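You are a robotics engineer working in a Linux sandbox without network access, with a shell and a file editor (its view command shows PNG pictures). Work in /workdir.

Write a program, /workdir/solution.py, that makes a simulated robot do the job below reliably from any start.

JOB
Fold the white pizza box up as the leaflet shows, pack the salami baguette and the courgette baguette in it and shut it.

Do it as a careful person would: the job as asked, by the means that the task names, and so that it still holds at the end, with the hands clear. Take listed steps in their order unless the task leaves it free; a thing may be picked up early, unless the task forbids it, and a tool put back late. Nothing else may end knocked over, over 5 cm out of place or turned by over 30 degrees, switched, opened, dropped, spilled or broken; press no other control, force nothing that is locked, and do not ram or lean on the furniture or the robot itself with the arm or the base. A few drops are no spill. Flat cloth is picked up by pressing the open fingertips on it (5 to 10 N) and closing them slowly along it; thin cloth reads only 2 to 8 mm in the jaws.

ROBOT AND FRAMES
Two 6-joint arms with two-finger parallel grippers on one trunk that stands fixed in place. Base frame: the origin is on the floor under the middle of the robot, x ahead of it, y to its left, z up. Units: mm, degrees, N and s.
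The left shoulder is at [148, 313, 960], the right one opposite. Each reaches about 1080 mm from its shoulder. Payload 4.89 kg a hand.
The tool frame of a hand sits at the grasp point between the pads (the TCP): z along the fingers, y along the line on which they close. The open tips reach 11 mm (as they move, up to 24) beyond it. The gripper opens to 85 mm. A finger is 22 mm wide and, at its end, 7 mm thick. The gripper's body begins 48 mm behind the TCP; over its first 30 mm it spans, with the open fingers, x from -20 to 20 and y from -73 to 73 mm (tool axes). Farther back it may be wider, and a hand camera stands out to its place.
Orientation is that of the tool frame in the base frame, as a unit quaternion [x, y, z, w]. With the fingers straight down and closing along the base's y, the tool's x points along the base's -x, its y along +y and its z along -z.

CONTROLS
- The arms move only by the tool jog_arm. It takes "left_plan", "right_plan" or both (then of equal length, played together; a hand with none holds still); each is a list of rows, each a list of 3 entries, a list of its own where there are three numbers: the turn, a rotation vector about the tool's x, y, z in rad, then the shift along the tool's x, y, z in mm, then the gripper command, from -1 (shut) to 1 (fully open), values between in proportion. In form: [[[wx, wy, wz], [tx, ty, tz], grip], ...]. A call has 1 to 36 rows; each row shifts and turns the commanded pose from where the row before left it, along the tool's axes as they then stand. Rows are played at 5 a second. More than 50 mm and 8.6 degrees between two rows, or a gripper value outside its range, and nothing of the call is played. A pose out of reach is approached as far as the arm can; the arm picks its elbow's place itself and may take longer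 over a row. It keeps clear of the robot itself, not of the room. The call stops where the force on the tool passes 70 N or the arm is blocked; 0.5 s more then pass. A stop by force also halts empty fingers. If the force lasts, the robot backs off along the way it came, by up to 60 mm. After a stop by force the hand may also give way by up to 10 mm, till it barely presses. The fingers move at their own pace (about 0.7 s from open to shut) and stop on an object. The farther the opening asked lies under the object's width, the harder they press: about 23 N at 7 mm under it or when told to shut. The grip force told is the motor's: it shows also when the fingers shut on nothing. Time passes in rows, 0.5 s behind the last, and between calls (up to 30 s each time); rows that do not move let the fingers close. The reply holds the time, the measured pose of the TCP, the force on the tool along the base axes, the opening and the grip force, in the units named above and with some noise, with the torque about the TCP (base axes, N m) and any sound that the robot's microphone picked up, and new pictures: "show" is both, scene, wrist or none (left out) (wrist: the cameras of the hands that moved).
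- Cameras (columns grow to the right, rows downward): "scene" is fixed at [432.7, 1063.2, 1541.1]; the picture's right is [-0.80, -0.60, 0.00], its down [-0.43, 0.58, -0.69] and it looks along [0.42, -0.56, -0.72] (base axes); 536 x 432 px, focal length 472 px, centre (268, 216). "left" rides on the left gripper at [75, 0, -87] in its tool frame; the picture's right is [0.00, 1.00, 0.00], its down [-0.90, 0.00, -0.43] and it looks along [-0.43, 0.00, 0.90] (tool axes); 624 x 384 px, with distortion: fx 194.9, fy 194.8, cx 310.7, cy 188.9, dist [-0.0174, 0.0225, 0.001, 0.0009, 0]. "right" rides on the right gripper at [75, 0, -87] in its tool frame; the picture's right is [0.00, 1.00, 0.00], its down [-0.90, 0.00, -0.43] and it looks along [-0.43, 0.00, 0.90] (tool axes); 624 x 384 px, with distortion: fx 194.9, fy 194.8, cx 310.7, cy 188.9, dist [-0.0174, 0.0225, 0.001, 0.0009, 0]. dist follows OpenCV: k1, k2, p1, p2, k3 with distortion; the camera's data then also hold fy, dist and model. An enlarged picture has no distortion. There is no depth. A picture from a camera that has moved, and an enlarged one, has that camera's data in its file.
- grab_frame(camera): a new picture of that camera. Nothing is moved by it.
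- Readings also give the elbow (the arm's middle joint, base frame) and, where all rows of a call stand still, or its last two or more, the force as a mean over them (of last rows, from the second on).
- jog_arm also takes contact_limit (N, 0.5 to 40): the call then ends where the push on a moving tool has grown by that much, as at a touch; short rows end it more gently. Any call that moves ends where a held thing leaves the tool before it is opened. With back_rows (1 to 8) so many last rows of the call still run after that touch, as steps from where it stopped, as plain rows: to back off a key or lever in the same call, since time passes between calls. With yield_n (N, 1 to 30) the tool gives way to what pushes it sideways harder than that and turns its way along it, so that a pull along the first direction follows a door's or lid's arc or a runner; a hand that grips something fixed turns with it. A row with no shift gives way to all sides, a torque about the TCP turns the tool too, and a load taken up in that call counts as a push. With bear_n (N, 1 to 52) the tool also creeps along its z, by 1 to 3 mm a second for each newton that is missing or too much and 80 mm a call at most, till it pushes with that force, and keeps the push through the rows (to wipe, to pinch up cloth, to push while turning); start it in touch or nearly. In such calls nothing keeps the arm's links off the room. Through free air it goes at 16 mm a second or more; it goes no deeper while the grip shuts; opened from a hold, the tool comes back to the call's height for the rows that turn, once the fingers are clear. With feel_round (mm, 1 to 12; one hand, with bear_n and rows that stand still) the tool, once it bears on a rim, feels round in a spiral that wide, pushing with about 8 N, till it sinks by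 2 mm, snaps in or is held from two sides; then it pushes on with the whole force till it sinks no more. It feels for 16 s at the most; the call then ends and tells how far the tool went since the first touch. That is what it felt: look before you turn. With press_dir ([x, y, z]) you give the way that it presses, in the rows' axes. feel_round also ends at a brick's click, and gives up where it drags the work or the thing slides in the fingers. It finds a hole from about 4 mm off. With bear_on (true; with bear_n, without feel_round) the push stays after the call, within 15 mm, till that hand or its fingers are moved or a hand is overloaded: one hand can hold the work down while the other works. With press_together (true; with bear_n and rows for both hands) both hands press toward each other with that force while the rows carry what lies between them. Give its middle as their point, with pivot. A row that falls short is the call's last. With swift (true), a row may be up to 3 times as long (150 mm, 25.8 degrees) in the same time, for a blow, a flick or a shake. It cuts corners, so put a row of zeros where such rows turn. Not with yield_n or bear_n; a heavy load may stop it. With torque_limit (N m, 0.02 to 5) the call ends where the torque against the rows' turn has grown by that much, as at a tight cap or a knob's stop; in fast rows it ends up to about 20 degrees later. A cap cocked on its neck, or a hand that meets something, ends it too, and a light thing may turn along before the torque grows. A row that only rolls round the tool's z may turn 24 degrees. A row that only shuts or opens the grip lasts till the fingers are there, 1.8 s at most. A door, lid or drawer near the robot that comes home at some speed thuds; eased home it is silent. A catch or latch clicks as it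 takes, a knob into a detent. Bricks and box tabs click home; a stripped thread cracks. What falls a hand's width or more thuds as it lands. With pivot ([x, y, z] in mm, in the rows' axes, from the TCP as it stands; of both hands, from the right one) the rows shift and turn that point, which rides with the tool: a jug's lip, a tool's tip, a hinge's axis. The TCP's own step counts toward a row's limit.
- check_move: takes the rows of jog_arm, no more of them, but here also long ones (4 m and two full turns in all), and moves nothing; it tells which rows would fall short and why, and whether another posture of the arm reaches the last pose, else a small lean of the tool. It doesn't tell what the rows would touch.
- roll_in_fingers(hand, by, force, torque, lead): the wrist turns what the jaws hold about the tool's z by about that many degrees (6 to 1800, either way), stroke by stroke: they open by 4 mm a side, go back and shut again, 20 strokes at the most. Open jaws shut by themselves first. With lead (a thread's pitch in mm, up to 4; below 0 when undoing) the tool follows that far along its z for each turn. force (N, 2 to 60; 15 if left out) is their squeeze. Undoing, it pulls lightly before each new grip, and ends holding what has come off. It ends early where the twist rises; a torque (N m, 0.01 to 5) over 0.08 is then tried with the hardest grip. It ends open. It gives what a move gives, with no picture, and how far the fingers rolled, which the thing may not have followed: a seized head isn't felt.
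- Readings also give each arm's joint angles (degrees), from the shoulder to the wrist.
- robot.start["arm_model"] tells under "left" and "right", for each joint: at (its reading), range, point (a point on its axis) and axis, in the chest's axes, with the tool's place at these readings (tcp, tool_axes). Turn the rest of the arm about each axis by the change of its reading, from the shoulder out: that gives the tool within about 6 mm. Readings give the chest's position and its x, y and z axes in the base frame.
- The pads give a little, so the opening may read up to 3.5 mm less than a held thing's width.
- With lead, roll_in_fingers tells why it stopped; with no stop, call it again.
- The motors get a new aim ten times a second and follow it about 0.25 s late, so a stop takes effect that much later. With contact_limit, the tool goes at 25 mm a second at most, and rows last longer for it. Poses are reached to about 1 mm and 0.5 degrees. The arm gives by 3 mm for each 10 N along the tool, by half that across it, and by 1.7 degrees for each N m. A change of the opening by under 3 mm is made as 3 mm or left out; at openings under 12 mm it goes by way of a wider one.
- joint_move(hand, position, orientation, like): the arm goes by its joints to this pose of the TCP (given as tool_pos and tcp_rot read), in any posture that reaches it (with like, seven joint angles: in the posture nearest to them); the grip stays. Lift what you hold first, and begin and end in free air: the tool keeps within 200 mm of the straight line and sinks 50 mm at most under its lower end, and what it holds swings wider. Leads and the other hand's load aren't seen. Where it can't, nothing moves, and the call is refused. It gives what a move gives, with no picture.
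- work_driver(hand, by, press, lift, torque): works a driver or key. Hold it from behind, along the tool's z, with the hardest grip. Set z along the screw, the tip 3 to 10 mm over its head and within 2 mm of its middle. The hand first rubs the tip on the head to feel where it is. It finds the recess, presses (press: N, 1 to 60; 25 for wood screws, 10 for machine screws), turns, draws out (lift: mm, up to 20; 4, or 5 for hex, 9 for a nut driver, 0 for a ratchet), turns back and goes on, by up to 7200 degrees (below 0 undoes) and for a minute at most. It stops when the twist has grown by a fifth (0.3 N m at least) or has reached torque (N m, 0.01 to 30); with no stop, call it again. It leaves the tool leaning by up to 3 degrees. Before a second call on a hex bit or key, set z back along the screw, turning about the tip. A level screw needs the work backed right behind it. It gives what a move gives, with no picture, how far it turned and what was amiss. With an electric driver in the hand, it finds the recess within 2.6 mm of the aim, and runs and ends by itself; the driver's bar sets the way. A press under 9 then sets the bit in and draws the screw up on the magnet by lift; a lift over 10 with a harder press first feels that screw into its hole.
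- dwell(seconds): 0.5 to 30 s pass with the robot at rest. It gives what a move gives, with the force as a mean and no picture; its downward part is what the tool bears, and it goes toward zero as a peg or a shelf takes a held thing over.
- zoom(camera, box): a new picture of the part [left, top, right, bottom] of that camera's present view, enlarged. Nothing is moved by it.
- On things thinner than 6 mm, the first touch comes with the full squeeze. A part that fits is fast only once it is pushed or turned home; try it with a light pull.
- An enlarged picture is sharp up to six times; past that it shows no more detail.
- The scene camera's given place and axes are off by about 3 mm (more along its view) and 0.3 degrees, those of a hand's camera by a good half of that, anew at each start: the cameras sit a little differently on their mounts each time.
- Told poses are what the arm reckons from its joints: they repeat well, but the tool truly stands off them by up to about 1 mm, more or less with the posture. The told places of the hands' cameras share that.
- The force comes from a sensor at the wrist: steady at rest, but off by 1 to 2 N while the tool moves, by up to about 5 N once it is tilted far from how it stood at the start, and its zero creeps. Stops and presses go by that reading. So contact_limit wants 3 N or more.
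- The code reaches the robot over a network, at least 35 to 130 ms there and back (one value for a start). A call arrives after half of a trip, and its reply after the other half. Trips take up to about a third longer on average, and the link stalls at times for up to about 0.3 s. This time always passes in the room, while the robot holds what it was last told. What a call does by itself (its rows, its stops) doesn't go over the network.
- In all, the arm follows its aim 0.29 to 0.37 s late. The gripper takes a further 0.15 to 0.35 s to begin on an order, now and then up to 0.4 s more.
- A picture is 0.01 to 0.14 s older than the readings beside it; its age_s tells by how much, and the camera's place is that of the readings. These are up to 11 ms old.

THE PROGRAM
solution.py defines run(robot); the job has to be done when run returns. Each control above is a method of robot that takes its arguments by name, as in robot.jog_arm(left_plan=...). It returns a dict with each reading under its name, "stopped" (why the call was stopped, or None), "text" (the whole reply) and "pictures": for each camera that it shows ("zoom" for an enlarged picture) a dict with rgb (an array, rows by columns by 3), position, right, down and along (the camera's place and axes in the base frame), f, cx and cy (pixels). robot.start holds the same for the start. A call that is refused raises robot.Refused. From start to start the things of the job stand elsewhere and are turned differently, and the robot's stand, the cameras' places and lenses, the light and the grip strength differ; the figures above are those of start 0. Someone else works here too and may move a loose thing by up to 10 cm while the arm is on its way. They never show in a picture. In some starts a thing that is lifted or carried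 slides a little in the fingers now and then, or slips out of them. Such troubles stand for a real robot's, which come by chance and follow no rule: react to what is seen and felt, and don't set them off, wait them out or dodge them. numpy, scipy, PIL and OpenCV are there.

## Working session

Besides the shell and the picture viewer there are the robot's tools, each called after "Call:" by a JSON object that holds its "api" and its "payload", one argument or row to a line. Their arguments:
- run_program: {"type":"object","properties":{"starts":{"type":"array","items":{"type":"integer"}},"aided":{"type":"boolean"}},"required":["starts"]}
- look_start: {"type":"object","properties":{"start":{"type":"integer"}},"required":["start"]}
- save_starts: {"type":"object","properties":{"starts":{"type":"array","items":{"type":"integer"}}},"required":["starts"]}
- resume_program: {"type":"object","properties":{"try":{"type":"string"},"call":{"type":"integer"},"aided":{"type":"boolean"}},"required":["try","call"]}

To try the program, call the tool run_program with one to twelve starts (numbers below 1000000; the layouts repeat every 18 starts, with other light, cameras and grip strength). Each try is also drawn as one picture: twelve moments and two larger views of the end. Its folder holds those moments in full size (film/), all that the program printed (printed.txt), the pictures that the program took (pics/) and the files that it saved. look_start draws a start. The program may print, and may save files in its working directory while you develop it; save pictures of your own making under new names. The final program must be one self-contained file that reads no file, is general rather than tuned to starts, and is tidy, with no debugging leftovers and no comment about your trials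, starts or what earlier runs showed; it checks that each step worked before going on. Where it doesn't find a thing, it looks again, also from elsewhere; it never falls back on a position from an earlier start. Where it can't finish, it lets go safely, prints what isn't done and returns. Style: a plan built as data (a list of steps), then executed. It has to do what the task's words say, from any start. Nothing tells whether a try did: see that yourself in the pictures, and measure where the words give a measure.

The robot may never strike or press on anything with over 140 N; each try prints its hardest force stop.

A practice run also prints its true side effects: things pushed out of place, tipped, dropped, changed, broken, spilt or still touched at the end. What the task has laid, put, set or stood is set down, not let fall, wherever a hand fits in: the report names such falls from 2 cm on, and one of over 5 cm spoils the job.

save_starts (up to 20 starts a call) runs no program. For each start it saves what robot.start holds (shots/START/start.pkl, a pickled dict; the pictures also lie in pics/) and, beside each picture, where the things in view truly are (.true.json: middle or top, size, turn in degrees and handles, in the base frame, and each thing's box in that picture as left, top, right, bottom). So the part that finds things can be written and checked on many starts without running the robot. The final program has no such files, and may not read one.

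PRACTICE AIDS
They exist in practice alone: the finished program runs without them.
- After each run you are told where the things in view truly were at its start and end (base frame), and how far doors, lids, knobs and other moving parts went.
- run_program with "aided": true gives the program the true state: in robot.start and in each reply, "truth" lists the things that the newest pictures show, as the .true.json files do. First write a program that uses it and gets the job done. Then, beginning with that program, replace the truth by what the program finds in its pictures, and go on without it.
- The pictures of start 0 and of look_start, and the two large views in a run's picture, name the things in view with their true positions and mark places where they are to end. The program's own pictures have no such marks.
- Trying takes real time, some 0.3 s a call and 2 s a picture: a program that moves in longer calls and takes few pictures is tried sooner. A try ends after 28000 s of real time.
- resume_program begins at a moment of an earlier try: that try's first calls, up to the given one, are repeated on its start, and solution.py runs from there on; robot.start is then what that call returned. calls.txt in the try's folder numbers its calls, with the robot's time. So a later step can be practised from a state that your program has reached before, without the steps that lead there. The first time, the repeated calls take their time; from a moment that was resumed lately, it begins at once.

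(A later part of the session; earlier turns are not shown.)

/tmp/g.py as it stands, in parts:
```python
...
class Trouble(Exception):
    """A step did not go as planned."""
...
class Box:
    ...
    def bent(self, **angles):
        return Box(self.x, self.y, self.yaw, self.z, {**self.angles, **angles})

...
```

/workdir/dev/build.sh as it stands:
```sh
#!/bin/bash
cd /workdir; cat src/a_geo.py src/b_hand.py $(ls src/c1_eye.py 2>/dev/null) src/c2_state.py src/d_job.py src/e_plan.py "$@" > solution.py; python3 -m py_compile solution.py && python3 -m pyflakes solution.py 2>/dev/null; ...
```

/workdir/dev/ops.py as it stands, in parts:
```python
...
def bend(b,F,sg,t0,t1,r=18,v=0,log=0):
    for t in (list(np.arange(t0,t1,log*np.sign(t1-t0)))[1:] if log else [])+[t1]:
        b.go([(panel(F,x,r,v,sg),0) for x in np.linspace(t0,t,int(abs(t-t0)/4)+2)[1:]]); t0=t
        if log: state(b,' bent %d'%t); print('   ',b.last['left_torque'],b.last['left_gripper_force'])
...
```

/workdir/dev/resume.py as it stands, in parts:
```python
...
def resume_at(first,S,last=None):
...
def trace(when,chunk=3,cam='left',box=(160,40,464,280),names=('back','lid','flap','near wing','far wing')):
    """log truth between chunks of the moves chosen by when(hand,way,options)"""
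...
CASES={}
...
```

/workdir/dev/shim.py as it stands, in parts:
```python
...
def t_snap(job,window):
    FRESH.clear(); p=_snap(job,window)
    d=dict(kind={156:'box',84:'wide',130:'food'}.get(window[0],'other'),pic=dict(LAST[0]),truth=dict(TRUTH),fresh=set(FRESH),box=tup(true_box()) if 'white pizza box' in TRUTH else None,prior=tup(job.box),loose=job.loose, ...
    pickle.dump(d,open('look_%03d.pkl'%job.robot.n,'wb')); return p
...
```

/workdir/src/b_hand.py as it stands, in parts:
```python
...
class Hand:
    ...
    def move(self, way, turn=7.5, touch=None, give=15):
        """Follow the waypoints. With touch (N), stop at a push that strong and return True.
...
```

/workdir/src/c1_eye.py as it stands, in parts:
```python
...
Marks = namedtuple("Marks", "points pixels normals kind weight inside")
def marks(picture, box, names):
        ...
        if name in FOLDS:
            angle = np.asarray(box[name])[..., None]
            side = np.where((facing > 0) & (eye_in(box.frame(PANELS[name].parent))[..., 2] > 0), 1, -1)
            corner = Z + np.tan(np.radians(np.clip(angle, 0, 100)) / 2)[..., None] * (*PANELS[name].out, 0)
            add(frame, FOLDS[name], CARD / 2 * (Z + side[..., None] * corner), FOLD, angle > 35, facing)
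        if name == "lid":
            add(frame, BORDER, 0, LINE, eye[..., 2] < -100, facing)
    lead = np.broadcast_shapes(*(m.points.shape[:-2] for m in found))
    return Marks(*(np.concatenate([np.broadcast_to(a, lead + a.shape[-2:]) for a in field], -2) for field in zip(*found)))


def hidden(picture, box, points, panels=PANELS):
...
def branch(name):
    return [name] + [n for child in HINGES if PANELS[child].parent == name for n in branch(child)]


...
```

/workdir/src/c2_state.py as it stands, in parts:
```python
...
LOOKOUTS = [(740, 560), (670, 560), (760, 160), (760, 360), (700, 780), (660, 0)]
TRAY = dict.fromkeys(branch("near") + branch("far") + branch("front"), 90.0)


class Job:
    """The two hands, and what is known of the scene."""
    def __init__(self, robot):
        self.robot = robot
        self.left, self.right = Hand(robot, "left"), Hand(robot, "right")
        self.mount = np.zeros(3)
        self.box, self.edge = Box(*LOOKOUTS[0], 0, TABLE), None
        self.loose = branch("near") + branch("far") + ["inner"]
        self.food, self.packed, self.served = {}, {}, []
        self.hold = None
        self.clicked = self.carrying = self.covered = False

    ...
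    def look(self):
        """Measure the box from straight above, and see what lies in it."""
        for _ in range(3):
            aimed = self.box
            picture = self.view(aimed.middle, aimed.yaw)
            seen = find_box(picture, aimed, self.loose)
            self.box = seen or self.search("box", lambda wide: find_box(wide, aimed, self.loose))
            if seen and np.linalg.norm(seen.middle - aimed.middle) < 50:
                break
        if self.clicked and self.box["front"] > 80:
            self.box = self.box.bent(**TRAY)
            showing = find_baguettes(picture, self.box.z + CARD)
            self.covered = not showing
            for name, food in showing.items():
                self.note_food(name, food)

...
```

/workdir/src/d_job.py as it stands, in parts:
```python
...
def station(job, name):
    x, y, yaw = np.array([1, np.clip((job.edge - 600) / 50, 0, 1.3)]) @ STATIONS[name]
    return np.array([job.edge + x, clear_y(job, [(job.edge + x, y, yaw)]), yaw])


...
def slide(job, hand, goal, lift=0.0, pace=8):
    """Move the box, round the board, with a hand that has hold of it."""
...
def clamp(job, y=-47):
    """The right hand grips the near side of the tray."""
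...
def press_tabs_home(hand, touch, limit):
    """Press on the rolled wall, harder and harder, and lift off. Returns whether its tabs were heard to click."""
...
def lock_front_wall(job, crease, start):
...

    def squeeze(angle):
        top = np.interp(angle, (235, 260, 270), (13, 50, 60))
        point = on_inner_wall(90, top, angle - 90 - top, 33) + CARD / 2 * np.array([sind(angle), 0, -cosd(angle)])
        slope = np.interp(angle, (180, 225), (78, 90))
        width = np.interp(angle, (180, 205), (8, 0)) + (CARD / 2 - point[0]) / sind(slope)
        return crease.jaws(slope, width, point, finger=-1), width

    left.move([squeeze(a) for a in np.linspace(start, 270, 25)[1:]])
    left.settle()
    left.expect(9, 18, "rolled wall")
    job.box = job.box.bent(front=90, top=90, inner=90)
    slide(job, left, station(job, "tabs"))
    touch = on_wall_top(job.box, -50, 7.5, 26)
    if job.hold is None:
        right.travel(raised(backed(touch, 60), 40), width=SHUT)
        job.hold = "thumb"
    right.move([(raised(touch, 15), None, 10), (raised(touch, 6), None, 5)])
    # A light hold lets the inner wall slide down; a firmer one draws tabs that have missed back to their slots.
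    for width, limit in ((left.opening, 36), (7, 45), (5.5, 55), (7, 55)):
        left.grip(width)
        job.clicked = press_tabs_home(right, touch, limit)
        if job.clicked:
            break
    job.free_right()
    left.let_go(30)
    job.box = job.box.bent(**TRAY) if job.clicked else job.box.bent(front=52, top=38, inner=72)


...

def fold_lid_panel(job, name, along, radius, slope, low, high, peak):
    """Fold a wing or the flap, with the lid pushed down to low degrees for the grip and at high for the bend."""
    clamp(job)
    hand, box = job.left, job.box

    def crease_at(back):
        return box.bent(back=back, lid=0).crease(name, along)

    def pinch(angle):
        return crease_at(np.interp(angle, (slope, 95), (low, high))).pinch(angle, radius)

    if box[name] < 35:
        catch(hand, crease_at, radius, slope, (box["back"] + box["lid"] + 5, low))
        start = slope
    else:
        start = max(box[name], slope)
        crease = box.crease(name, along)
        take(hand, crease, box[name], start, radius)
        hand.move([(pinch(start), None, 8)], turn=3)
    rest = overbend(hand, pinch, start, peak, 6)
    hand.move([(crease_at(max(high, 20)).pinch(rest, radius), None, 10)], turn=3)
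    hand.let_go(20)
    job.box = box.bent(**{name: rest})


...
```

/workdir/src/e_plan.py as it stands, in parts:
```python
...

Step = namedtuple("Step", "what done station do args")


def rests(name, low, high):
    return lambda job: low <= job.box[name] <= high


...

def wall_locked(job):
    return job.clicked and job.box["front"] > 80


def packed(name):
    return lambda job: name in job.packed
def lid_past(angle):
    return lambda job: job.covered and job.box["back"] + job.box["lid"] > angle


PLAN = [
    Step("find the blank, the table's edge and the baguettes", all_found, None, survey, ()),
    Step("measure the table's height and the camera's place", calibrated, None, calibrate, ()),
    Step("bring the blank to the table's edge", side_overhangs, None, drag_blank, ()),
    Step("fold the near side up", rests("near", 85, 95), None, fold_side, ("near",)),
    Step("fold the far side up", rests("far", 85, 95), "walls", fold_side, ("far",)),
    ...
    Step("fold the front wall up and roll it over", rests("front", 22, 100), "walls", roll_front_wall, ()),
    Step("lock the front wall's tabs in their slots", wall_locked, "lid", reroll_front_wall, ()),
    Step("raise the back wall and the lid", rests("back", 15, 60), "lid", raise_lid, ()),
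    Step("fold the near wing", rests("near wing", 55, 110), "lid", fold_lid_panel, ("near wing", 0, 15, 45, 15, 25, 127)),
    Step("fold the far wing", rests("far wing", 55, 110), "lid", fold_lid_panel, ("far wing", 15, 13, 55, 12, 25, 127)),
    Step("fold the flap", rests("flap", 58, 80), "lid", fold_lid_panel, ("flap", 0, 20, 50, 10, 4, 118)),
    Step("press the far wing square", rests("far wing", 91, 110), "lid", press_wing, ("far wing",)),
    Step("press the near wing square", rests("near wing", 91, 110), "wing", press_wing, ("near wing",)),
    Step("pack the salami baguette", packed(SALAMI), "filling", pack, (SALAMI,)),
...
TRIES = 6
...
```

```bash
cd /workdir && cp -r src /tmp/src_084 && python3 - <<'E'
def sub(p,*pairs):
    s=open(p).read()
    for a,b in pairs:
        assert s.count(a)==1,(p,a,s.count(a)); s=s.replace(a,b)
    open(p,'w').write(s)
sub('src/c1_eye.py',("""    return Marks(*(np.concatenate([np.broadcast_to(a, lead + a.shape[-2:]) for a in field], -2) for field in zip(*found)))
""","""    return Marks(*(np.concatenate([np.broadcast_to(a, lead + a.shape[-2:]) for a in field], -2)
                   for field in zip(*found)))
"""))
sub('src/c2_state.py',("self.clicked = self.carrying = self.covered = False","self.carrying = self.covered = False"),
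 ('if self.clicked and self.box["front"] > 80:','if self.box["front"] > LOCKED:'),
 ('''TRAY = dict.fromkeys(branch("near") + branch("far") + branch("front"), 90.0)
''','''TRAY = dict.fromkeys(branch("near") + branch("far") + branch("front"), 90.0)
SPRUNG = {"front": 52, "top": 38, "inner": 72}  # how a rolled front wall rests if its tabs do not hold it
LOCKED = 80  # it stays steeper than this only if they do
'''))
sub('src/d_job.py',
("""    job.box = job.box.bent(front=90, top=90, inner=90)
    slide(""","""    job.box = job.box.bent(**TRAY)
    slide("""),
("""        job.clicked = press_tabs_home(right, touch, limit)
        if job.clicked:
            break
""","""        clicked = press_tabs_home(right, touch, limit)
        if clicked:
            break
"""),
("""    job.box = job.box.bent(**TRAY) if job.clicked else job.box.bent(front=52, top=38, inner=72)
""","""    if not clicked:
        raise Trouble("its tabs were not heard to click")
    job.box = job.box.bent(**TRAY)
"""),
("""    job.box = job.box.bent(**TRAY)
    slide(""","""    slide("""),
("""    left.move([squeeze(a) for a in np.linspace(start, 270, 25)[1:]])
""","""    job.box = job.box.bent(**SPRUNG)
    left.move([squeeze(a) for a in np.linspace(start, 270, 25)[1:]])
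"""),
('''def fold_lid_panel(job, name, along, radius, slope, low, high, peak):
    """Fold a wing or the flap, with the lid pushed down to low degrees for the grip and at high for the bend."""
    clamp(job)
    hand, box = job.left, job.box
''','''# How each panel of the lid is folded: where along its crease and how far out it is gripped, the slope of the jaws,
# the lid's angle for the grip and for the bend, and the peak of the bend.
LID_FOLDS = {
    "near wing": (0, 15, 45, 15, 25, 127),
    "far wing": (15, 13, 55, 12, 25, 127),
    "flap": (0, 20, 50, 10, 4, 118),
}


def fold_lid_panel(job, name):
    clamp(job)
    hand, box = job.left, job.box
    along, radius, slope, low, high, peak = LID_FOLDS[name]
'''))
sub('src/e_plan.py',
('''def wall_locked(job):
    return job.clicked and job.box["front"] > 80


''',''),
('wall_locked,','rests("front", LOCKED, 100),'),
('("near wing", 0, 15, 45, 15, 25, 127)','("near wing",)'),
('("far wing", 15, 13, 55, 12, 25, 127)','("far wing",)'),
('("flap", 0, 20, 50, 10, 4, 118)','("flap",)'),
('''Step = namedtuple("Step", "what done station do args")
''','''# A step: its name, the test that it has worked, where the box has to lie for it, its action and that one's arguments.
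Step = namedtuple("Step", "what done station do args")
'''))
sub('dev/shim.py',("clicked=job.clicked,","clicked=None,"))
E
sed -n '/^def lock_front_wall/,/^def roll_front_wall/p' src/d_job.py; cat dev/state.py
```

```text
def lock_front_wall(job, crease, start):
    """The left hand, astride the standing front wall, squeezes the inner wall down over the ears.
    Then the right one presses the tabs home."""
    left, right = job.left, job.right

    def squeeze(angle):
        top = np.interp(angle, (235, 260, 270), (13, 50, 60))
        point = on_inner_wall(90, top, angle - 90 - top, 33) + CARD / 2 * np.array([sind(angle), 0, -cosd(angle)])
        slope = np.interp(angle, (180, 225), (78, 90))
        width = np.interp(angle, (180, 205), (8, 0)) + (CARD / 2 - point[0]) / sind(slope)
        return crease.jaws(slope, width, point, finger=-1), width

    job.box = job.box.bent(**SPRUNG)
    left.move([squeeze(a) for a in np.linspace(start, 270, 25)[1:]])
    left.settle()
    left.expect(9, 18, "rolled wall")
    slide(job, left, station(job, "tabs"))
    touch = on_wall_top(job.box, -50, 7.5, 26)
    if job.hold is None:
        right.travel(raised(backed(touch, 60), 40), width=SHUT)
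        job.hold = "thumb"
    right.move([(raised(touch, 15), None, 10), (raised(touch, 6), None, 5)])
    # A light hold lets the inner wall slide down; a firmer one draws tabs that have missed back to their slots.
    for width, limit in ((left.opening, 36), (7, 45), (5.5, 55), (7, 55)):
        left.grip(width)
        clicked = press_tabs_home(right, touch, limit)
        if clicked:
            break
    job.free_right()
    left.let_go(30)
    if not clicked:
        raise Trouble("its tabs were not heard to click")
    job.box = job.box.bent(**TRAY)


def roll_front_wall(job):
import pickle,sys,json,numpy as np
k=pickle.load(open('/workdir/runs/%s/look_%03d.pkl'%(sys.argv[1],int(sys.argv[2])),'rb'))
print('S%s_%s='%(sys.argv[1].split('start')[1],sys.argv[2]),json.loads(json.dumps({q:k[q] for q in 'prior mount loose edge hold clicked packed served food'.split()},default=lambda a:np.asarray(a).tolist())))
```

```bash
cd /workdir && python3 - <<'E'
def sub(p,*pairs):
    s=open(p).read()
    for a,b in pairs:
        assert s.count(a)==1,(p,a,s.count(a)); s=s.replace(a,b)
    open(p,'w').write(s)
sub('src/d_job.py',
("""    job.box = job.box.bent(**SPRUNG)
    left.move([squeeze""","""    left.move([squeeze"""),
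("""        raise Trouble("its tabs were not heard to click")
    job.box = job.box.bent(**TRAY)
""","""        job.box = job.box.bent(**SPRUNG)
        raise Trouble("its tabs were not heard to click")
"""),
("""    slide(job, left, station(job, "tabs"))
""","""    job.box = job.box.bent(**TRAY)
    slide(job, left, station(job, "tabs"))
"""))
E
diff -r /tmp/src_084 src | head -120; python3 dev/state.py 084_start5417 453 >> /tmp/s.py; cat > /tmp/r.py <<'E'
def case():
    global TRIES; TRIES=1
    resume_at('press the lid home',S5417_453)
    n=[0]
    def done(job): n[0]+=1; return n[0]>1 and lid_past(178)(job)
    PLAN[0]=PLAN[0]._replace(done=done)
    trace(lambda h,w,k: sys._getframe(2).f_code.co_name=='press_lid',chunk=4,box=(100,0,524,300))
CASES.update({1097:case})
E
dev/build.sh dev/shim.py dev/resume.py /tmp/s.py /tmp/r.py
```

```text
diff -r /tmp/src_084/c1_eye.py src/c1_eye.py
108c108,109
<     return Marks(*(np.concatenate([np.broadcast_to(a, lead + a.shape[-2:]) for a in field], -2) for field in zip(*found)))
---
>     return Marks(*(np.concatenate([np.broadcast_to(a, lead + a.shape[-2:]) for a in field], -2)
>                    for field in zip(*found)))
diff -r /tmp/src_084/c2_state.py src/c2_state.py
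9a10,11
> SPRUNG = {"front": 52, "top": 38, "inner": 72}  # how a rolled front wall rests if its tabs do not hold it
> LOCKED = 80  # it stays steeper than this only if they do
23c25
<         self.clicked = self.carrying = self.covered = False
---
>         self.carrying = self.covered = False
93c95
<         if self.clicked and self.box["front"] > 80:
---
>         if self.box["front"] > LOCKED:
diff -r /tmp/src_084/d_job.py src/d_job.py
262c262
<     job.box = job.box.bent(front=90, top=90, inner=90)
---
>     job.box = job.box.bent(**TRAY)
272,273c272,273
<         job.clicked = press_tabs_home(right, touch, limit)
<         if job.clicked:
---
>         clicked = press_tabs_home(right, touch, limit)
>         if clicked:
277c277,279
<     job.box = job.box.bent(**TRAY) if job.clicked else job.box.bent(front=52, top=38, inner=72)
---
>     if not clicked:
>         job.box = job.box.bent(**SPRUNG)
>         raise Trouble("its tabs were not heard to click")
367,368c369,378
< def fold_lid_panel(job, name, along, radius, slope, low, high, peak):
<     """Fold a wing or the flap, with the lid pushed down to low degrees for the grip and at high for the bend."""
---
> # How each panel of the lid is folded: where along its crease and how far out it is gripped, the slope of the jaws,
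> # the lid's angle for the grip and for the bend, and the peak of the bend.
> LID_FOLDS = {
>     "near wing": (0, 15, 45, 15, 25, 127),
>     "far wing": (15, 13, 55, 12, 25, 127),
>     "flap": (0, 20, 50, 10, 4, 118),
> }
> 
> 
> def fold_lid_panel(job, name):
370a381
>     along, radius, slope, low, high, peak = LID_FOLDS[name]
diff -r /tmp/src_084/e_plan.py src/e_plan.py
3a4
> # A step: its name, the test that it has worked, where the box has to lie for it, its action and that one's arguments.
23,26d23
< def wall_locked(job):
<     return job.clicked and job.box["front"] > 80
< 
< 
45c42
<     Step("lock the front wall's tabs in their slots", wall_locked, "lid", reroll_front_wall, ()),
---
>     Step("lock the front wall's tabs in their slots", rests("front", LOCKED, 100), "lid", reroll_front_wall, ()),
47,49c44,46
<     Step("fold the near wing", rests("near wing", 55, 110), "lid", fold_lid_panel, ("near wing", 0, 15, 45, 15, 25, 127)),
<     Step("fold the far wing", rests("far wing", 55, 110), "lid", fold_lid_panel, ("far wing", 15, 13, 55, 12, 25, 127)),
<     Step("fold the flap", rests("flap", 58, 80), "lid", fold_lid_panel, ("flap", 0, 20, 50, 10, 4, 118)),
---
>     Step("fold the near wing", rests("near wing", 55, 110), "lid", fold_lid_panel, ("near wing",)),
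>     Step("fold the far wing", rests("far wing", 55, 110), "lid", fold_lid_panel, ("far wing",)),
>     Step("fold the flap", rests("flap", 58, 80), "lid", fold_lid_panel, ("flap",)),
```

Call:
{"api": "resume_program", "payload": {
  "try": "084_start5417",
  "call": 453,
  "aided": true
}}

```text
start 5417: the program ran to its end; ended at 1126 s after 11 calls; force stops 0; side effects: none; picture: runs/085_start5417/film.png
truly, at the start (base frame, mm): white pizza box middle [835.0, 557.0, 741.0], turned 18.0 degrees; salami baguette middle [811.0, 114.0, 763.0], turned -26.0 degrees; white pizza box inside top [834.0, 559.0, 743.0], turned 18.0 degrees; courgette baguette middle [859.0, 193.0, 763.0], turned -34.0 degrees; white pizza box left back ear middle [688.0, 637.0, 741.0], turned to 0.0 degrees (shut 90.0, open 0.0); red plug middle [806.0, -58.0, 747.0], turned -81.0 degrees; white pizza box left side middle [725.0, 522.0, 741.0], turned to 0.0 degrees (shut 90.0, open 0.0); white pizza box left lid wing middle [661.0, 753.0, 741.0], turned to 0.0 degrees (shut 90.0, open 0.0); yellow plug middle [808.0, -198.0, 747.0], turned -81.0 degrees
truly, at the end (base frame, mm): white pizza box middle [747.0, 451.0, 741.0], turned 14.0 degrees; salami baguette middle [785.0, 462.0, 754.0], turned -75.0 degrees; white pizza box inside top [747.0, 453.0, 743.0], turned 14.0 degrees; white pizza box lid middle [745.0, 458.0, 786.0], turned to 94.5 degrees (shut 90.0, open 0.0); white pizza box wall top middle [770.0, 360.0, 789.0], turned to 91.5 degrees (shut 90.0, open 0.0); white pizza box right lid wing middle [828.0, 476.0, 767.0], turned to 96.1 degrees (shut 90.0, open 0.0); white pizza box right side middle [836.0, 473.0, 766.0],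 turned to 89.7 degrees (shut 90.0, open 0.0); white pizza box right front ear middle [830.0, 376.0, 766.0], turned to 89.6 degrees (shut 90.0, open 0.0); white pizza box inner wall middle [769.0, 364.0, 766.0], turned to 87.7 degrees (shut 90.0, open 0.0); white pizza box lid flap middle [768.0, 368.0, 763.0], turned to 85.2 degrees (shut 90.0, open 0.0); white pizza box right back ear middle [787.0, 557.0, 766.0], turned to 89.4 degrees (shut 90.0, open 0.0); white pizza box front wall middle [771.0, 357.0, 766.0], turned to 89.4 degrees (shut 90.0, open 0.0); white pizza box back wall middle [723.0, 546.0, 766.0], turned to 87.5 degrees (shut 90.0, open 0.0); white pizza box left lid wing middle [663.0, 434.0, 767.0], turned to 95.8 degrees (shut 90.0, open 0.0); white pizza box left side middle [658.0, 429.0, 766.0], turned to 90.2 degrees (shut 90.0, open 0.0); white pizza box left front ear middle [709.0, 345.0, 765.0], turned to 89.6 degrees (shut 90.0, open 0.0)
truly, parts that move: white pizza box left back ear turns from 90 (shut) to 0 (open) degrees: 0 at the start, -27.9 to 152.1 on the way, 90.4 at the end; white pizza box left side turns from 90 (shut) to 0 (open) degrees: 0 at the start, 0 to 147.3 on the way, 90.2 at the end; white pizza box left lid wing turns from 90 (shut) to 0 (open) degrees: 0 at the start, 0 to 162 on the way, 95.8 at the end; white pizza box back wall turns from 90 (shut) to 0 (open) degrees: -0 at the start, -1.9 to 90.5 on the way, 87.5 at the end; white pizza box front wall turns from 90 (shut) to 0 (open) degrees: -0 at the start, -1.8 to 90.6 on the way, 89.4 at the end; white pizza box left front ear turns from 90 (shut) to 0 (open) degrees: -0 at the start, -27.4 to 150.8 on the way, 89.6 at the end; white pizza box right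 side turns from 90 (shut) to 0 (open) degrees: 0 at the start, 0 to 147.8 on the way, 89.7 at the end; white pizza box wall top turns from 90 (shut) to 0 (open) degrees: -0 at the start, -0 to 95 on the way, 91.5 at the end
The box is folded, packed and shut.
```

```bash
cd /workdir && cat runs/085*/log.txt | cut -c1-200; dev/build.sh; tail -5 solution.py; awk 'length>120' solution.py; md5sum solution.py
```

```text
[3] t=1099 (746.8 450.8 14.2) L0.75 err -0.2 -0.2 0.3 back=87 lid=95 flap=54/85 top=90 s c
0 wp 4 F [-1.7, -0.1, 10.0] err [ 1.1 -0.1  4.4] w 51.1 R [-0.2, 1.5, -0.2] (747 451 13.9) back=88 lid=94 flap=85 near wing=96 far wing=96
[11] t=1126 (747.1 450.4 14.2) L0.76 err 0.1 -0.6 0.3 back=87 lid=95 flap=55/85 top=90 s c
The box is folded, packed and shut.
            pending.pop(0)
        print("The box is folded, packed and shut.")
    except (Trouble, robot.Refused) as trouble:
        print(f"Stopped: {trouble}. Not done: {'; '.join(step.what for step in pending)}.")
    job.let_go()
fdbd2681b84c4a1fcb4bf67b21341418  solution.py
```

Call:
{"api": "run_program", "payload": {
  "starts": [7200,7201,7204,7205,7206,7208,7209,7210,7211,7212,7214,7215]
}}

```text
start 7200: the program ran to its end; ended at 1072 s after 448 calls; force stops 0; side effects: none; picture: runs/086_start7200/film.png
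truly, at the start (base frame, mm): white pizza box middle [843.0, 476.0, 741.0], turned 8.0 degrees; salami baguette middle [715.0, 178.0, 763.0], turned -161.0 degrees; white pizza box inside top [843.0, 478.0, 743.0], turned 8.0 degrees; courgette baguette middle [738.0, 88.0, 763.0], turned -169.0 degrees; white pizza box left back ear middle [711.0, 578.0, 741.0], turned to 0.0 degrees (shut 90.0, open 0.0); white pizza box left side middle [729.0, 459.0, 741.0], turned to 0.0 degrees (shut 90.0, open 0.0); white pizza box left lid wing middle [703.0, 697.0, 741.0], turned to 0.0 degrees (shut 90.0, open 0.0); white pizza box left front ear middle [747.0, 338.0, 741.0], turned to -0.0 degrees (shut 90.0, open 0.0)
truly, at the end (base frame, mm): white pizza box middle [709.0, 454.0, 741.0], turned 14.0 degrees; salami baguette middle [746.0, 467.0, 754.0], turned -76.0 degrees; white pizza box inside top [709.0, 456.0, 743.0], turned 14.0 degrees; courgette baguette middle [672.0, 443.0, 754.0], turned 103.0 degrees; white pizza box lid middle [708.0, 461.0, 786.0], turned to 94.5 degrees (shut 90.0, open 0.0); white pizza box wall top middle [732.0, 364.0, 789.0], turned to 92.4 degrees (shut 90.0, open 0.0); white pizza box right lid wing middle [791.0, 479.0, 767.0], turned to 96.0 degrees (shut 90.0, open 0.0); white pizza box right side middle [798.0, 477.0, 766.0], turned to 89.7 degrees (shut 90.0, open 0.0); white pizza box right front ear middle [793.0, 379.0, 766.0], turned to 89.6 degrees (shut 90.0, open 0.0); white pizza box right back ear middle [749.0, 561.0, 766.0], turned to 89.4 degrees (shut 90.0, open 0.0); white pizza box inner wall middle [731.0, 367.0, 766.0], turned to 86.7 degrees (shut 90.0, open 0.0); white pizza box lid flap middle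 [730.0, 372.0, 763.0], turned to 85.2 degrees (shut 90.0, open 0.0); white pizza box front wall middle [733.0, 360.0, 766.0], turned to 89.4 degrees (shut 90.0, open 0.0); white pizza box back wall middle [686.0, 549.0, 766.0], turned to 87.5 degrees (shut 90.0, open 0.0); white pizza box left lid wing middle [626.0, 438.0, 767.0], turned to 96.3 degrees (shut 90.0, open 0.0); white pizza box left side middle [620.0, 432.0, 766.0], turned to 89.6 degrees (shut 90.0, open 0.0)
truly, parts that move: white pizza box left back ear turns from 90 (shut) to 0 (open) degrees: 0 at the start, -27.8 to 152.4 on the way, 90.7 at the end; white pizza box left side turns from 90 (shut) to 0 (open) degrees: 0 at the start, 0 to 147.6 on the way, 89.6 at the end; white pizza box left lid wing turns from 90 (shut) to 0 (open) degrees: 0 at the start, 0 to 162.8 on the way, 96.3 at the end; white pizza box left front ear turns from 90 (shut) to 0 (open) degrees: -0 at the start, -27.8 to 151.2 on the way, 89.6 at the end; white pizza box back wall turns from 90 (shut) to 0 (open) degrees: -0 at the start, -0.8 to 90.5 on the way, 87.5 at the end; white pizza box lid turns from 90 (shut) to 0 (open) degrees: 0 at the start, -2.2 to 94.5 on the way, 94.5 at the end; white pizza box right back ear turns from 90 (shut) to 0 (open) degrees: 0 at the start, -27.8 to 151.9 on the way, 89.4 at the end; white pizza box right side turns from 90 (shut) to 0 (open) degrees: 0 at the start, 0 to 147.9 on the way, 89.7 at the end
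The box is folded, packed and shut.

start 7201: the program ran to its end; ended at 1104 s after 450 calls; force stops 0; side effects: none; picture: runs/086_start7201/film.png
truly, at the start (base frame, mm): white pizza box middle [748.0, 511.0, 741.0], turned -21.0 degrees; salami baguette middle [810.0, 183.0, 763.0], turned -133.0 degrees; white pizza box inside top [749.0, 512.0, 743.0], turned -21.0 degrees; courgette baguette middle [871.0, 114.0, 763.0], turned -141.0 degrees; white pizza box left front ear middle [597.0, 437.0, 741.0], turned to -0.0 degrees (shut 90.0, open 0.0); white pizza box left side middle [640.0, 551.0, 741.0], turned to 0.0 degrees (shut 90.0, open 0.0); red plug middle [756.0, -58.0, 747.0], turned -81.0 degrees; yellow plug middle [758.0, -198.0, 747.0], turned -81.0 degrees; white pizza box front wall middle [706.0, 398.0, 741.0], turned to -0.0 degrees (shut 90.0, open 0.0); white pizza box wall top middle [696.0, 372.0, 741.0], turned to -0.0 degrees (shut 90.0, open 0.0); white pizza box left back ear middle [683.0, 664.0, 741.0], turned to 0.0 degrees (shut 90.0, open 0.0); white pizza box inner wall middle [686.0, 347.0, 741.0], turned to 0.0 degrees (shut 90.0, open 0.0)
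truly, at the end (base frame, mm): white pizza box middle [702.0, 446.0, 741.0], turned 17.0 degrees; salami baguette middle [741.0, 460.0, 754.0], turned -73.0 degrees; white pizza box inside top [702.0, 448.0, 743.0], turned 17.0 degrees; courgette baguette middle [663.0, 437.0, 754.0], turned -74.0 degrees; white pizza box lid middle [700.0, 453.0, 786.0], turned to 94.5 degrees (shut 90.0, open 0.0); white pizza box wall top middle [730.0, 356.0, 789.0], turned to 92.9 degrees (shut 90.0, open 0.0); white pizza box right lid wing middle [782.0, 475.0, 767.0], turned to 96.8 degrees (shut 90.0, open 0.0); white pizza box right side middle [790.0, 473.0, 766.0], turned to 89.7 degrees (shut 90.0, open 0.0); white pizza box right back ear middle [737.0, 554.0, 766.0], turned to 89.4 degrees (shut 90.0, open 0.0); white pizza box right front ear middle [789.0, 375.0, 766.0], turned to 89.6 degrees (shut 90.0, open 0.0); white pizza box inner wall middle [729.0, 360.0, 766.0], turned to 86.2 degrees (shut 90.0, open 0.0); white pizza box lid flap middle [727.0, 364.0, 763.0], turned to 85.2 degrees (shut 90.0, open 0.0); white pizza box back wall middle [674.0, 539.0, 766.0], turned to 87.5 degrees (shut 90.0, open 0.0); white pizza box front wall middle [731.0, 353.0, 766.0], turned to 89.4 degrees (shut 90.0, open 0.0); white pizza box left lid wing middle [620.0, 426.0, 767.0], turned to 96.1 degrees (shut 90.0, open 0.0); white pizza box left side middle [615.0, 419.0, 766.0], turned to 89.6 degrees (shut 90.0, open 0.0)
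truly, parts that move: white pizza box left front ear turns from 90 (shut) to 0 (open) degrees: -0 at the start, -26.7 to 152.3 on the way, 89.6 at the end; white pizza box left side turns from 90 (shut) to 0 (open) degrees: 0 at the start, 0 to 147.1 on the way, 89.6 at the end; white pizza box front wall turns from 90 (shut) to 0 (open) degrees: -0 at the start, -1.9 to 90.5 on the way, 89.4 at the end; white pizza box wall top turns from 90 (shut) to 0 (open) degrees: -0 at the start, -0.2 to 94.7 on the way, 92.9 at the end; white pizza box left back ear turns from 90 (shut) to 0 (open) degrees: 0 at the start, -27.2 to 151.7 on the way, 90.2 at the end; white pizza box inner wall turns from 90 (shut) to 0 (open) degrees: 0 at the start, -0.3 to 127.5 on the way, 86.2 at the end; white pizza box back wall turns from 90 (shut) to 0 (open) degrees: -0 at the start, -1.2 to 90.3 on the way, 87.5 at the end; white pizza box right side turns from 90 (shut) to 0 (open) degrees: 0 at the start, 0 to 146.9 on the way, 89.7 at the end
The box is folded, packed and shut.

start 7204: the program ran to its end; ended at 1094 s after 450 calls; force stops 0; side effects: none; picture: runs/086_start7204/film.png
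truly, at the start (base frame, mm): white pizza box middle [746.0, 513.0, 741.0], turned -9.0 degrees; salami baguette middle [791.0, 159.0, 763.0], turned -55.0 degrees; white pizza box inside top [747.0, 515.0, 743.0], turned -9.0 degrees; courgette baguette middle [871.0, 205.0, 763.0], turned -63.0 degrees; white pizza box left front ear middle [614.0, 409.0, 741.0], turned to -0.0 degrees (shut 90.0, open 0.0); white pizza box left side middle [632.0, 530.0, 741.0], turned to 0.0 degrees (shut 90.0, open 0.0); white pizza box left back ear middle [650.0, 649.0, 741.0], turned to 0.0 degrees (shut 90.0, open 0.0); white pizza box front wall middle [728.0, 394.0, 741.0], turned to -0.0 degrees (shut 90.0, open 0.0); white pizza box wall top middle [724.0, 367.0, 741.0], turned to -0.0 degrees (shut 90.0, open 0.0); white pizza box inner wall middle [720.0, 340.0, 741.0], turned to 0.0 degrees (shut 90.0, open 0.0); white pizza box back wall middle [764.0, 632.0, 741.0], turned to -0.0 degrees (shut 90.0, open 0.0)
truly, at the end (base frame, mm): white pizza box middle [705.0, 457.0, 741.0], turned 14.0 degrees; white pizza box inside top [705.0, 458.0, 743.0], turned 14.0 degrees; courgette baguette middle [667.0, 447.0, 754.0], turned -77.0 degrees; white pizza box lid middle [703.0, 464.0, 786.0], turned to 94.5 degrees (shut 90.0, open 0.0); white pizza box wall top middle [727.0, 366.0, 789.0], turned to 93.3 degrees (shut 90.0, open 0.0); white pizza box right lid wing middle [787.0, 481.0, 767.0], turned to 96.2 degrees (shut 90.0, open 0.0); white pizza box right side middle [794.0, 479.0, 766.0], turned to 89.7 degrees (shut 90.0, open 0.0); white pizza box right front ear middle [788.0, 381.0, 766.0], turned to 89.6 degrees (shut 90.0, open 0.0); white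 pizza box right back ear middle [746.0, 563.0, 766.0], turned to 89.4 degrees (shut 90.0, open 0.0); white pizza box inner wall middle [727.0, 370.0, 766.0], turned to 85.9 degrees (shut 90.0, open 0.0); white pizza box lid flap middle [725.0, 374.0, 763.0], turned to 85.2 degrees (shut 90.0, open 0.0); white pizza box front wall middle [728.0, 363.0, 766.0], turned to 89.4 degrees (shut 90.0, open 0.0); white pizza box back wall middle [682.0, 552.0, 766.0], turned to 87.5 degrees (shut 90.0, open 0.0); white pizza box left lid wing middle [622.0, 441.0, 767.0], turned to 96.8 degrees (shut 90.0, open 0.0); white pizza box left side middle [616.0, 435.0, 766.0], turned to 89.7 degrees (shut 90.0, open 0.0); white pizza box left front ear middle [667.0, 351.0, 766.0], turned to 89.6 degrees (shut 90.0, open 0.0)
truly, parts that move: white pizza box left front ear turns from 90 (shut) to 0 (open) degrees: -0 at the start, -25.4 to 152.1 on the way, 89.6 at the end; white pizza box left side turns from 90 (shut) to 0 (open) degrees: 0 at the start, 0 to 146.7 on the way, 89.7 at the end; white pizza box left back ear turns from 90 (shut) to 0 (open) degrees: 0 at the start, -25.9 to 152.3 on the way, 90.6 at the end; white pizza box front wall turns from 90 (shut) to 0 (open) degrees: -0 at the start, -1.9 to 90.5 on the way, 89.4 at the end; white pizza box wall top turns from 90 (shut) to 0 (open) degrees: -0 at the start, -0 to 95 on the way, 93.3 at the end; white pizza box inner wall turns from 90 (shut) to 0 (open) degrees: 0 at the start, -0.6 to 125.8 on the way, 85.9 at the end; white pizza box back wall turns from 90 (shut) to 0 (open) degrees: -0 at the start, -0.7 to 90.5 on the way, 87.5 at the end; white pizza box right side turns from 90 (shut) to 0 (open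) degrees: 0 at the start, 0 to 147.5 on the way, 89.7 at the end
The box is folded, packed and shut.

start 7205: the program ran to its end; ended at 1181 s after 521 calls; force stops 0; side effects: none; picture: runs/086_start7205/film.png
truly, at the start (base frame, mm): white pizza box middle [738.0, 521.0, 741.0], turned -17.0 degrees; salami baguette middle [792.0, 232.0, 763.0], turned 171.0 degrees; white pizza box inside top [738.0, 523.0, 743.0], turned -17.0 degrees; courgette baguette middle [770.0, 142.0, 763.0], turned 163.0 degrees; white pizza box left front ear middle [592.0, 438.0, 741.0], turned to -0.0 degrees (shut 90.0, open 0.0); white pizza box left side middle [627.0, 555.0, 741.0], turned to 0.0 degrees (shut 90.0, open 0.0); red plug middle [756.0, -58.0, 747.0], turned -81.0 degrees; serving board middle [781.0, 188.0, 746.0], turned 166.0 degrees; white pizza box front wall middle [703.0, 406.0, 741.0], turned to -0.0 degrees (shut 90.0, open 0.0); white pizza box wall top middle [695.0, 380.0, 741.0], turned to -0.0 degrees (shut 90.0, open 0.0); white pizza box inner wall middle [687.0, 354.0, 741.0], turned to 0.0 degrees (shut 90.0, open 0.0); white pizza box left back ear middle [662.0, 670.0, 741.0], turned to 0.0 degrees (shut 90.0, open 0.0); yellow plug middle [758.0, -198.0, 747.0], turned -81.0 degrees
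truly, at the end (base frame, mm): white pizza box middle [711.0, 453.0, 741.0], turned 14.0 degrees; white pizza box inside top [710.0, 455.0, 743.0], turned 14.0 degrees; courgette baguette middle [673.0, 441.0, 754.0], turned 103.0 degrees; white pizza box lid middle [709.0, 460.0, 786.0], turned to 94.5 degrees (shut 90.0, open 0.0); white pizza box wall top middle [734.0, 363.0, 789.0], turned to 92.5 degrees (shut 90.0, open 0.0); white pizza box right lid wing middle [792.0, 479.0, 767.0], turned to 95.9 degrees (shut 90.0, open 0.0); white pizza box right side middle [800.0, 476.0, 766.0], turned to 89.6 degrees (shut 90.0, open 0.0); white pizza box right back ear middle [751.0, 560.0, 766.0], turned to 89.4 degrees (shut 90.0, open 0.0); white pizza box right front ear middle [794.0, 378.0, 766.0], turned to 89.6 degrees (shut 90.0, open 0.0); white pizza box inner wall middle [733.0, 366.0, 766.0], turned to 86.6 degrees (shut 90.0, open 0.0); white pizza box lid flap middle [732.0, 371.0, 763.0], turned to 85.2 degrees (shut 90.0, open 0.0); white pizza box back wall middle [687.0, 548.0, 766.0], turned to 87.5 degrees (shut 90.0, open 0.0); white pizza box front wall middle [735.0, 359.0, 766.0], turned to 89.4 degrees (shut 90.0, open 0.0); white pizza box left lid wing middle [627.0, 437.0, 767.0], turned to 96.2 degrees (shut 90.0, open 0.0); white pizza box left side middle [622.0, 431.0, 766.0], turned to 90.1 degrees (shut 90.0, open 0.0); white pizza box left front ear middle [673.0, 347.0, 765.0], turned to 89.6 degrees (shut 90.0, open 0.0)
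truly, parts that move: white pizza box left front ear turns from 90 (shut) to 0 (open) degrees: -0 at the start, -27 to 151.6 on the way, 89.6 at the end; white pizza box left side turns from 90 (shut) to 0 (open) degrees: 0 at the start, 0 to 147.2 on the way, 90.1 at the end; white pizza box front wall turns from 90 (shut) to 0 (open) degrees: -0 at the start, -1.6 to 90.5 on the way, 89.4 at the end; white pizza box wall top turns from 90 (shut) to 0 (open) degrees: -0 at the start, -0.3 to 94.2 on the way, 92.5 at the end; white pizza box inner wall turns from 90 (shut) to 0 (open) degrees: 0 at the start, -0.5 to 130 on the way, 86.6 at the end; white pizza box left back ear turns from 90 (shut) to 0 (open) degrees: 0 at the start, -27.5 to 151.4 on the way, 90 at the end; white pizza box back wall turns from 90 (shut) to 0 (open) degrees: -0 at the start, -1 to 90.5 on the way, 87.5 at the end; white pizza box right side turns from 90 (shut) to 0 (open) degrees: 0 at the start, 0 to 147 on the way, 89.6 at the end
Trying to pack the salami baguette: it is not in the fingers.
The box is folded, packed and shut.

start 7206: the program ran to its end; ended at 1091 s after 480 calls; force stops 0; side effects: none; picture: runs/086_start7206/film.png
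truly, at the start (base frame, mm): white pizza box middle [780.0, 561.0, 741.0], turned 12.0 degrees; salami baguette middle [808.0, 129.0, 763.0], turned 37.0 degrees; white pizza box inside top [780.0, 563.0, 743.0], turned 12.0 degrees; courgette baguette middle [759.0, 208.0, 763.0], turned 29.0 degrees; white pizza box left side middle [667.0, 537.0, 741.0], turned to 0.0 degrees (shut 90.0, open 0.0); white pizza box left front ear middle [693.0, 417.0, 741.0], turned to -0.0 degrees (shut 90.0, open 0.0); white pizza box left back ear middle [642.0, 654.0, 741.0], turned to 0.0 degrees (shut 90.0, open 0.0); white pizza box front wall middle [805.0, 443.0, 741.0], turned to -0.0 degrees (shut 90.0, open 0.0); white pizza box left lid wing middle [626.0, 773.0, 741.0], turned to 0.0 degrees (shut 90.0, open 0.0); white pizza box wall top middle [811.0, 416.0, 741.0], turned to -0.0 degrees (shut 90.0, open 0.0); white pizza box inner wall middle [817.0, 390.0, 741.0], turned to 0.0 degrees (shut 90.0, open 0.0); white pizza box back wall middle [755.0, 679.0, 741.0], turned to -0.0 degrees (shut 90.0, open 0.0)
truly, at the end (base frame, mm): white pizza box middle [712.0, 455.0, 741.0], turned 14.0 degrees; white pizza box inside top [712.0, 457.0, 743.0], turned 14.0 degrees; courgette baguette middle [675.0, 442.0, 754.0], turned 103.0 degrees; white pizza box lid middle [710.0, 462.0, 787.0], turned to 94.2 degrees (shut 90.0, open 0.0); white pizza box wall top middle [734.0, 365.0, 789.0], turned to 92.9 degrees (shut 90.0, open 0.0); white pizza box right lid wing middle [793.0, 480.0, 768.0], turned to 96.8 degrees (shut 90.0, open 0.0); white pizza box right side middle [801.0, 477.0, 766.0], turned to 89.7 degrees (shut 90.0, open 0.0); white pizza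 box right back ear middle [753.0, 562.0, 766.0], turned to 89.4 degrees (shut 90.0, open 0.0); white pizza box right front ear middle [795.0, 379.0, 766.0], turned to 89.6 degrees (shut 90.0, open 0.0); white pizza box lid flap middle [732.0, 373.0, 764.0], turned to 85.5 degrees (shut 90.0, open 0.0); white pizza box inner wall middle [733.0, 368.0, 766.0], turned to 86.2 degrees (shut 90.0, open 0.0); white pizza box front wall middle [735.0, 361.0, 766.0], turned to 89.4 degrees (shut 90.0, open 0.0); white pizza box back wall middle [689.0, 550.0, 766.0], turned to 87.5 degrees (shut 90.0, open 0.0); white pizza box left lid wing middle [629.0, 439.0, 768.0], turned to 96.0 degrees (shut 90.0, open 0.0); white pizza box left side middle [623.0, 434.0, 766.0], turned to 90.0 degrees (shut 90.0, open 0.0); white pizza box left front ear middle [674.0, 350.0, 766.0], turned to 89.6 degrees (shut 90.0, open 0.0)
truly, parts that move: white pizza box left side turns from 90 (shut) to 0 (open) degrees: 0 at the start, 0 to 147.2 on the way, 90 at the end; white pizza box left front ear turns from 90 (shut) to 0 (open) degrees: -0 at the start, -26.8 to 151.5 on the way, 89.6 at the end; white pizza box left back ear turns from 90 (shut) to 0 (open) degrees: 0 at the start, -27.3 to 152.2 on the way, 90.4 at the end; white pizza box front wall turns from 90 (shut) to 0 (open) degrees: -0 at the start, -1.7 to 90.6 on the way, 89.4 at the end; white pizza box left lid wing turns from 90 (shut) to 0 (open) degrees: 0 at the start, 0 to 162 on the way, 96 at the end; white pizza box wall top turns from 90 (shut) to 0 (open) degrees: -0 at the start, -0.2 to 94.7 on the way, 92.9 at the end; white pizza box inner wall turns from 90 (shut) to 0 (open) degrees: 0 at the start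, -0.4 to 127.1 on the way, 86.2 at the end; white pizza box back wall turns from 90 (shut) to 0 (open) degrees: -0 at the start, -1.3 to 90.5 on the way, 87.5 at the end
The box is folded, packed and shut.

start 7208: the program ran to its end; ended at 1102 s after 451 calls; force stops 0; side effects: none; picture: runs/086_start7208/film.png
truly, at the start (base frame, mm): white pizza box middle [741.0, 462.0, 741.0], turned -20.0 degrees; salami baguette middle [900.0, 203.0, 763.0], turned 154.0 degrees; white pizza box inside top [741.0, 464.0, 743.0], turned -20.0 degrees; courgette baguette middle [853.0, 123.0, 763.0], turned 146.0 degrees; white pizza box left side middle [632.0, 502.0, 741.0], turned to 0.0 degrees (shut 90.0, open 0.0); white pizza box left front ear middle [591.0, 386.0, 741.0], turned to -0.0 degrees (shut 90.0, open 0.0); white pizza box left back ear middle [673.0, 614.0, 741.0], turned to 0.0 degrees (shut 90.0, open 0.0); white pizza box front wall middle [700.0, 349.0, 741.0], turned to -0.0 degrees (shut 90.0, open 0.0); white pizza box wall top middle [691.0, 323.0, 741.0], turned to -0.0 degrees (shut 90.0, open 0.0); white pizza box inner wall middle [681.0, 298.0, 741.0], turned to 0.0 degrees (shut 90.0, open 0.0); white pizza box back wall middle [782.0, 576.0, 741.0], turned to -0.0 degrees (shut 90.0, open 0.0); white pizza box left lid wing middle [723.0, 723.0, 741.0], turned to 0.0 degrees (shut 90.0, open 0.0); white pizza box right side middle [850.0, 423.0, 741.0], turned to 0.0 degrees (shut 90.0, open 0.0); white pizza box right front ear middle [808.0, 308.0, 741.0], turned to -0.0 degrees (shut 90.0, open 0.0); white pizza box lid middle [821.0, 684.0, 741.0], turned to 0.0 degrees (shut 90.0, open 0.0);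 white pizza box right back ear middle [890.0, 536.0, 741.0], turned to 0.0 degrees (shut 90.0, open 0.0)
truly, at the end (base frame, mm): white pizza box middle [704.0, 454.0, 741.0], turned 15.0 degrees; white pizza box inside top [704.0, 456.0, 743.0], turned 15.0 degrees; courgette baguette middle [665.0, 443.0, 754.0], turned 105.0 degrees; white pizza box lid middle [702.0, 461.0, 786.0], turned to 94.5 degrees (shut 90.0, open 0.0); white pizza box wall top middle [728.0, 364.0, 789.0], turned to 93.2 degrees (shut 90.0, open 0.0); white pizza box right lid wing middle [785.0, 480.0, 767.0], turned to 95.9 degrees (shut 90.0, open 0.0); white pizza box right side middle [793.0, 478.0, 766.0], turned to 89.7 degrees (shut 90.0, open 0.0); white pizza box right back ear middle [743.0, 561.0, 766.0], turned to 89.4 degrees (shut 90.0, open 0.0); white pizza box right front ear middle [788.0, 380.0, 766.0], turned to 89.6 degrees (shut 90.0, open 0.0); white pizza box inner wall middle [727.0, 368.0, 766.0], turned to 86.0 degrees (shut 90.0, open 0.0); white pizza box lid flap middle [726.0, 372.0, 763.0], turned to 85.2 degrees (shut 90.0, open 0.0); white pizza box back wall middle [679.0, 549.0, 766.0], turned to 87.5 degrees (shut 90.0, open 0.0); white pizza box front wall middle [729.0, 361.0, 766.0], turned to 89.4 degrees (shut 90.0, open 0.0); white pizza box left lid wing middle [621.0, 437.0, 767.0], turned to 96.3 degrees (shut 90.0, open 0.0); white pizza box left side middle [615.0, 431.0, 766.0], turned to 89.6 degrees (shut 90.0, open 0.0); white pizza box left front ear middle [667.0, 348.0, 766.0], turned to 89.6 degrees (shut 90.0, open 0.0)
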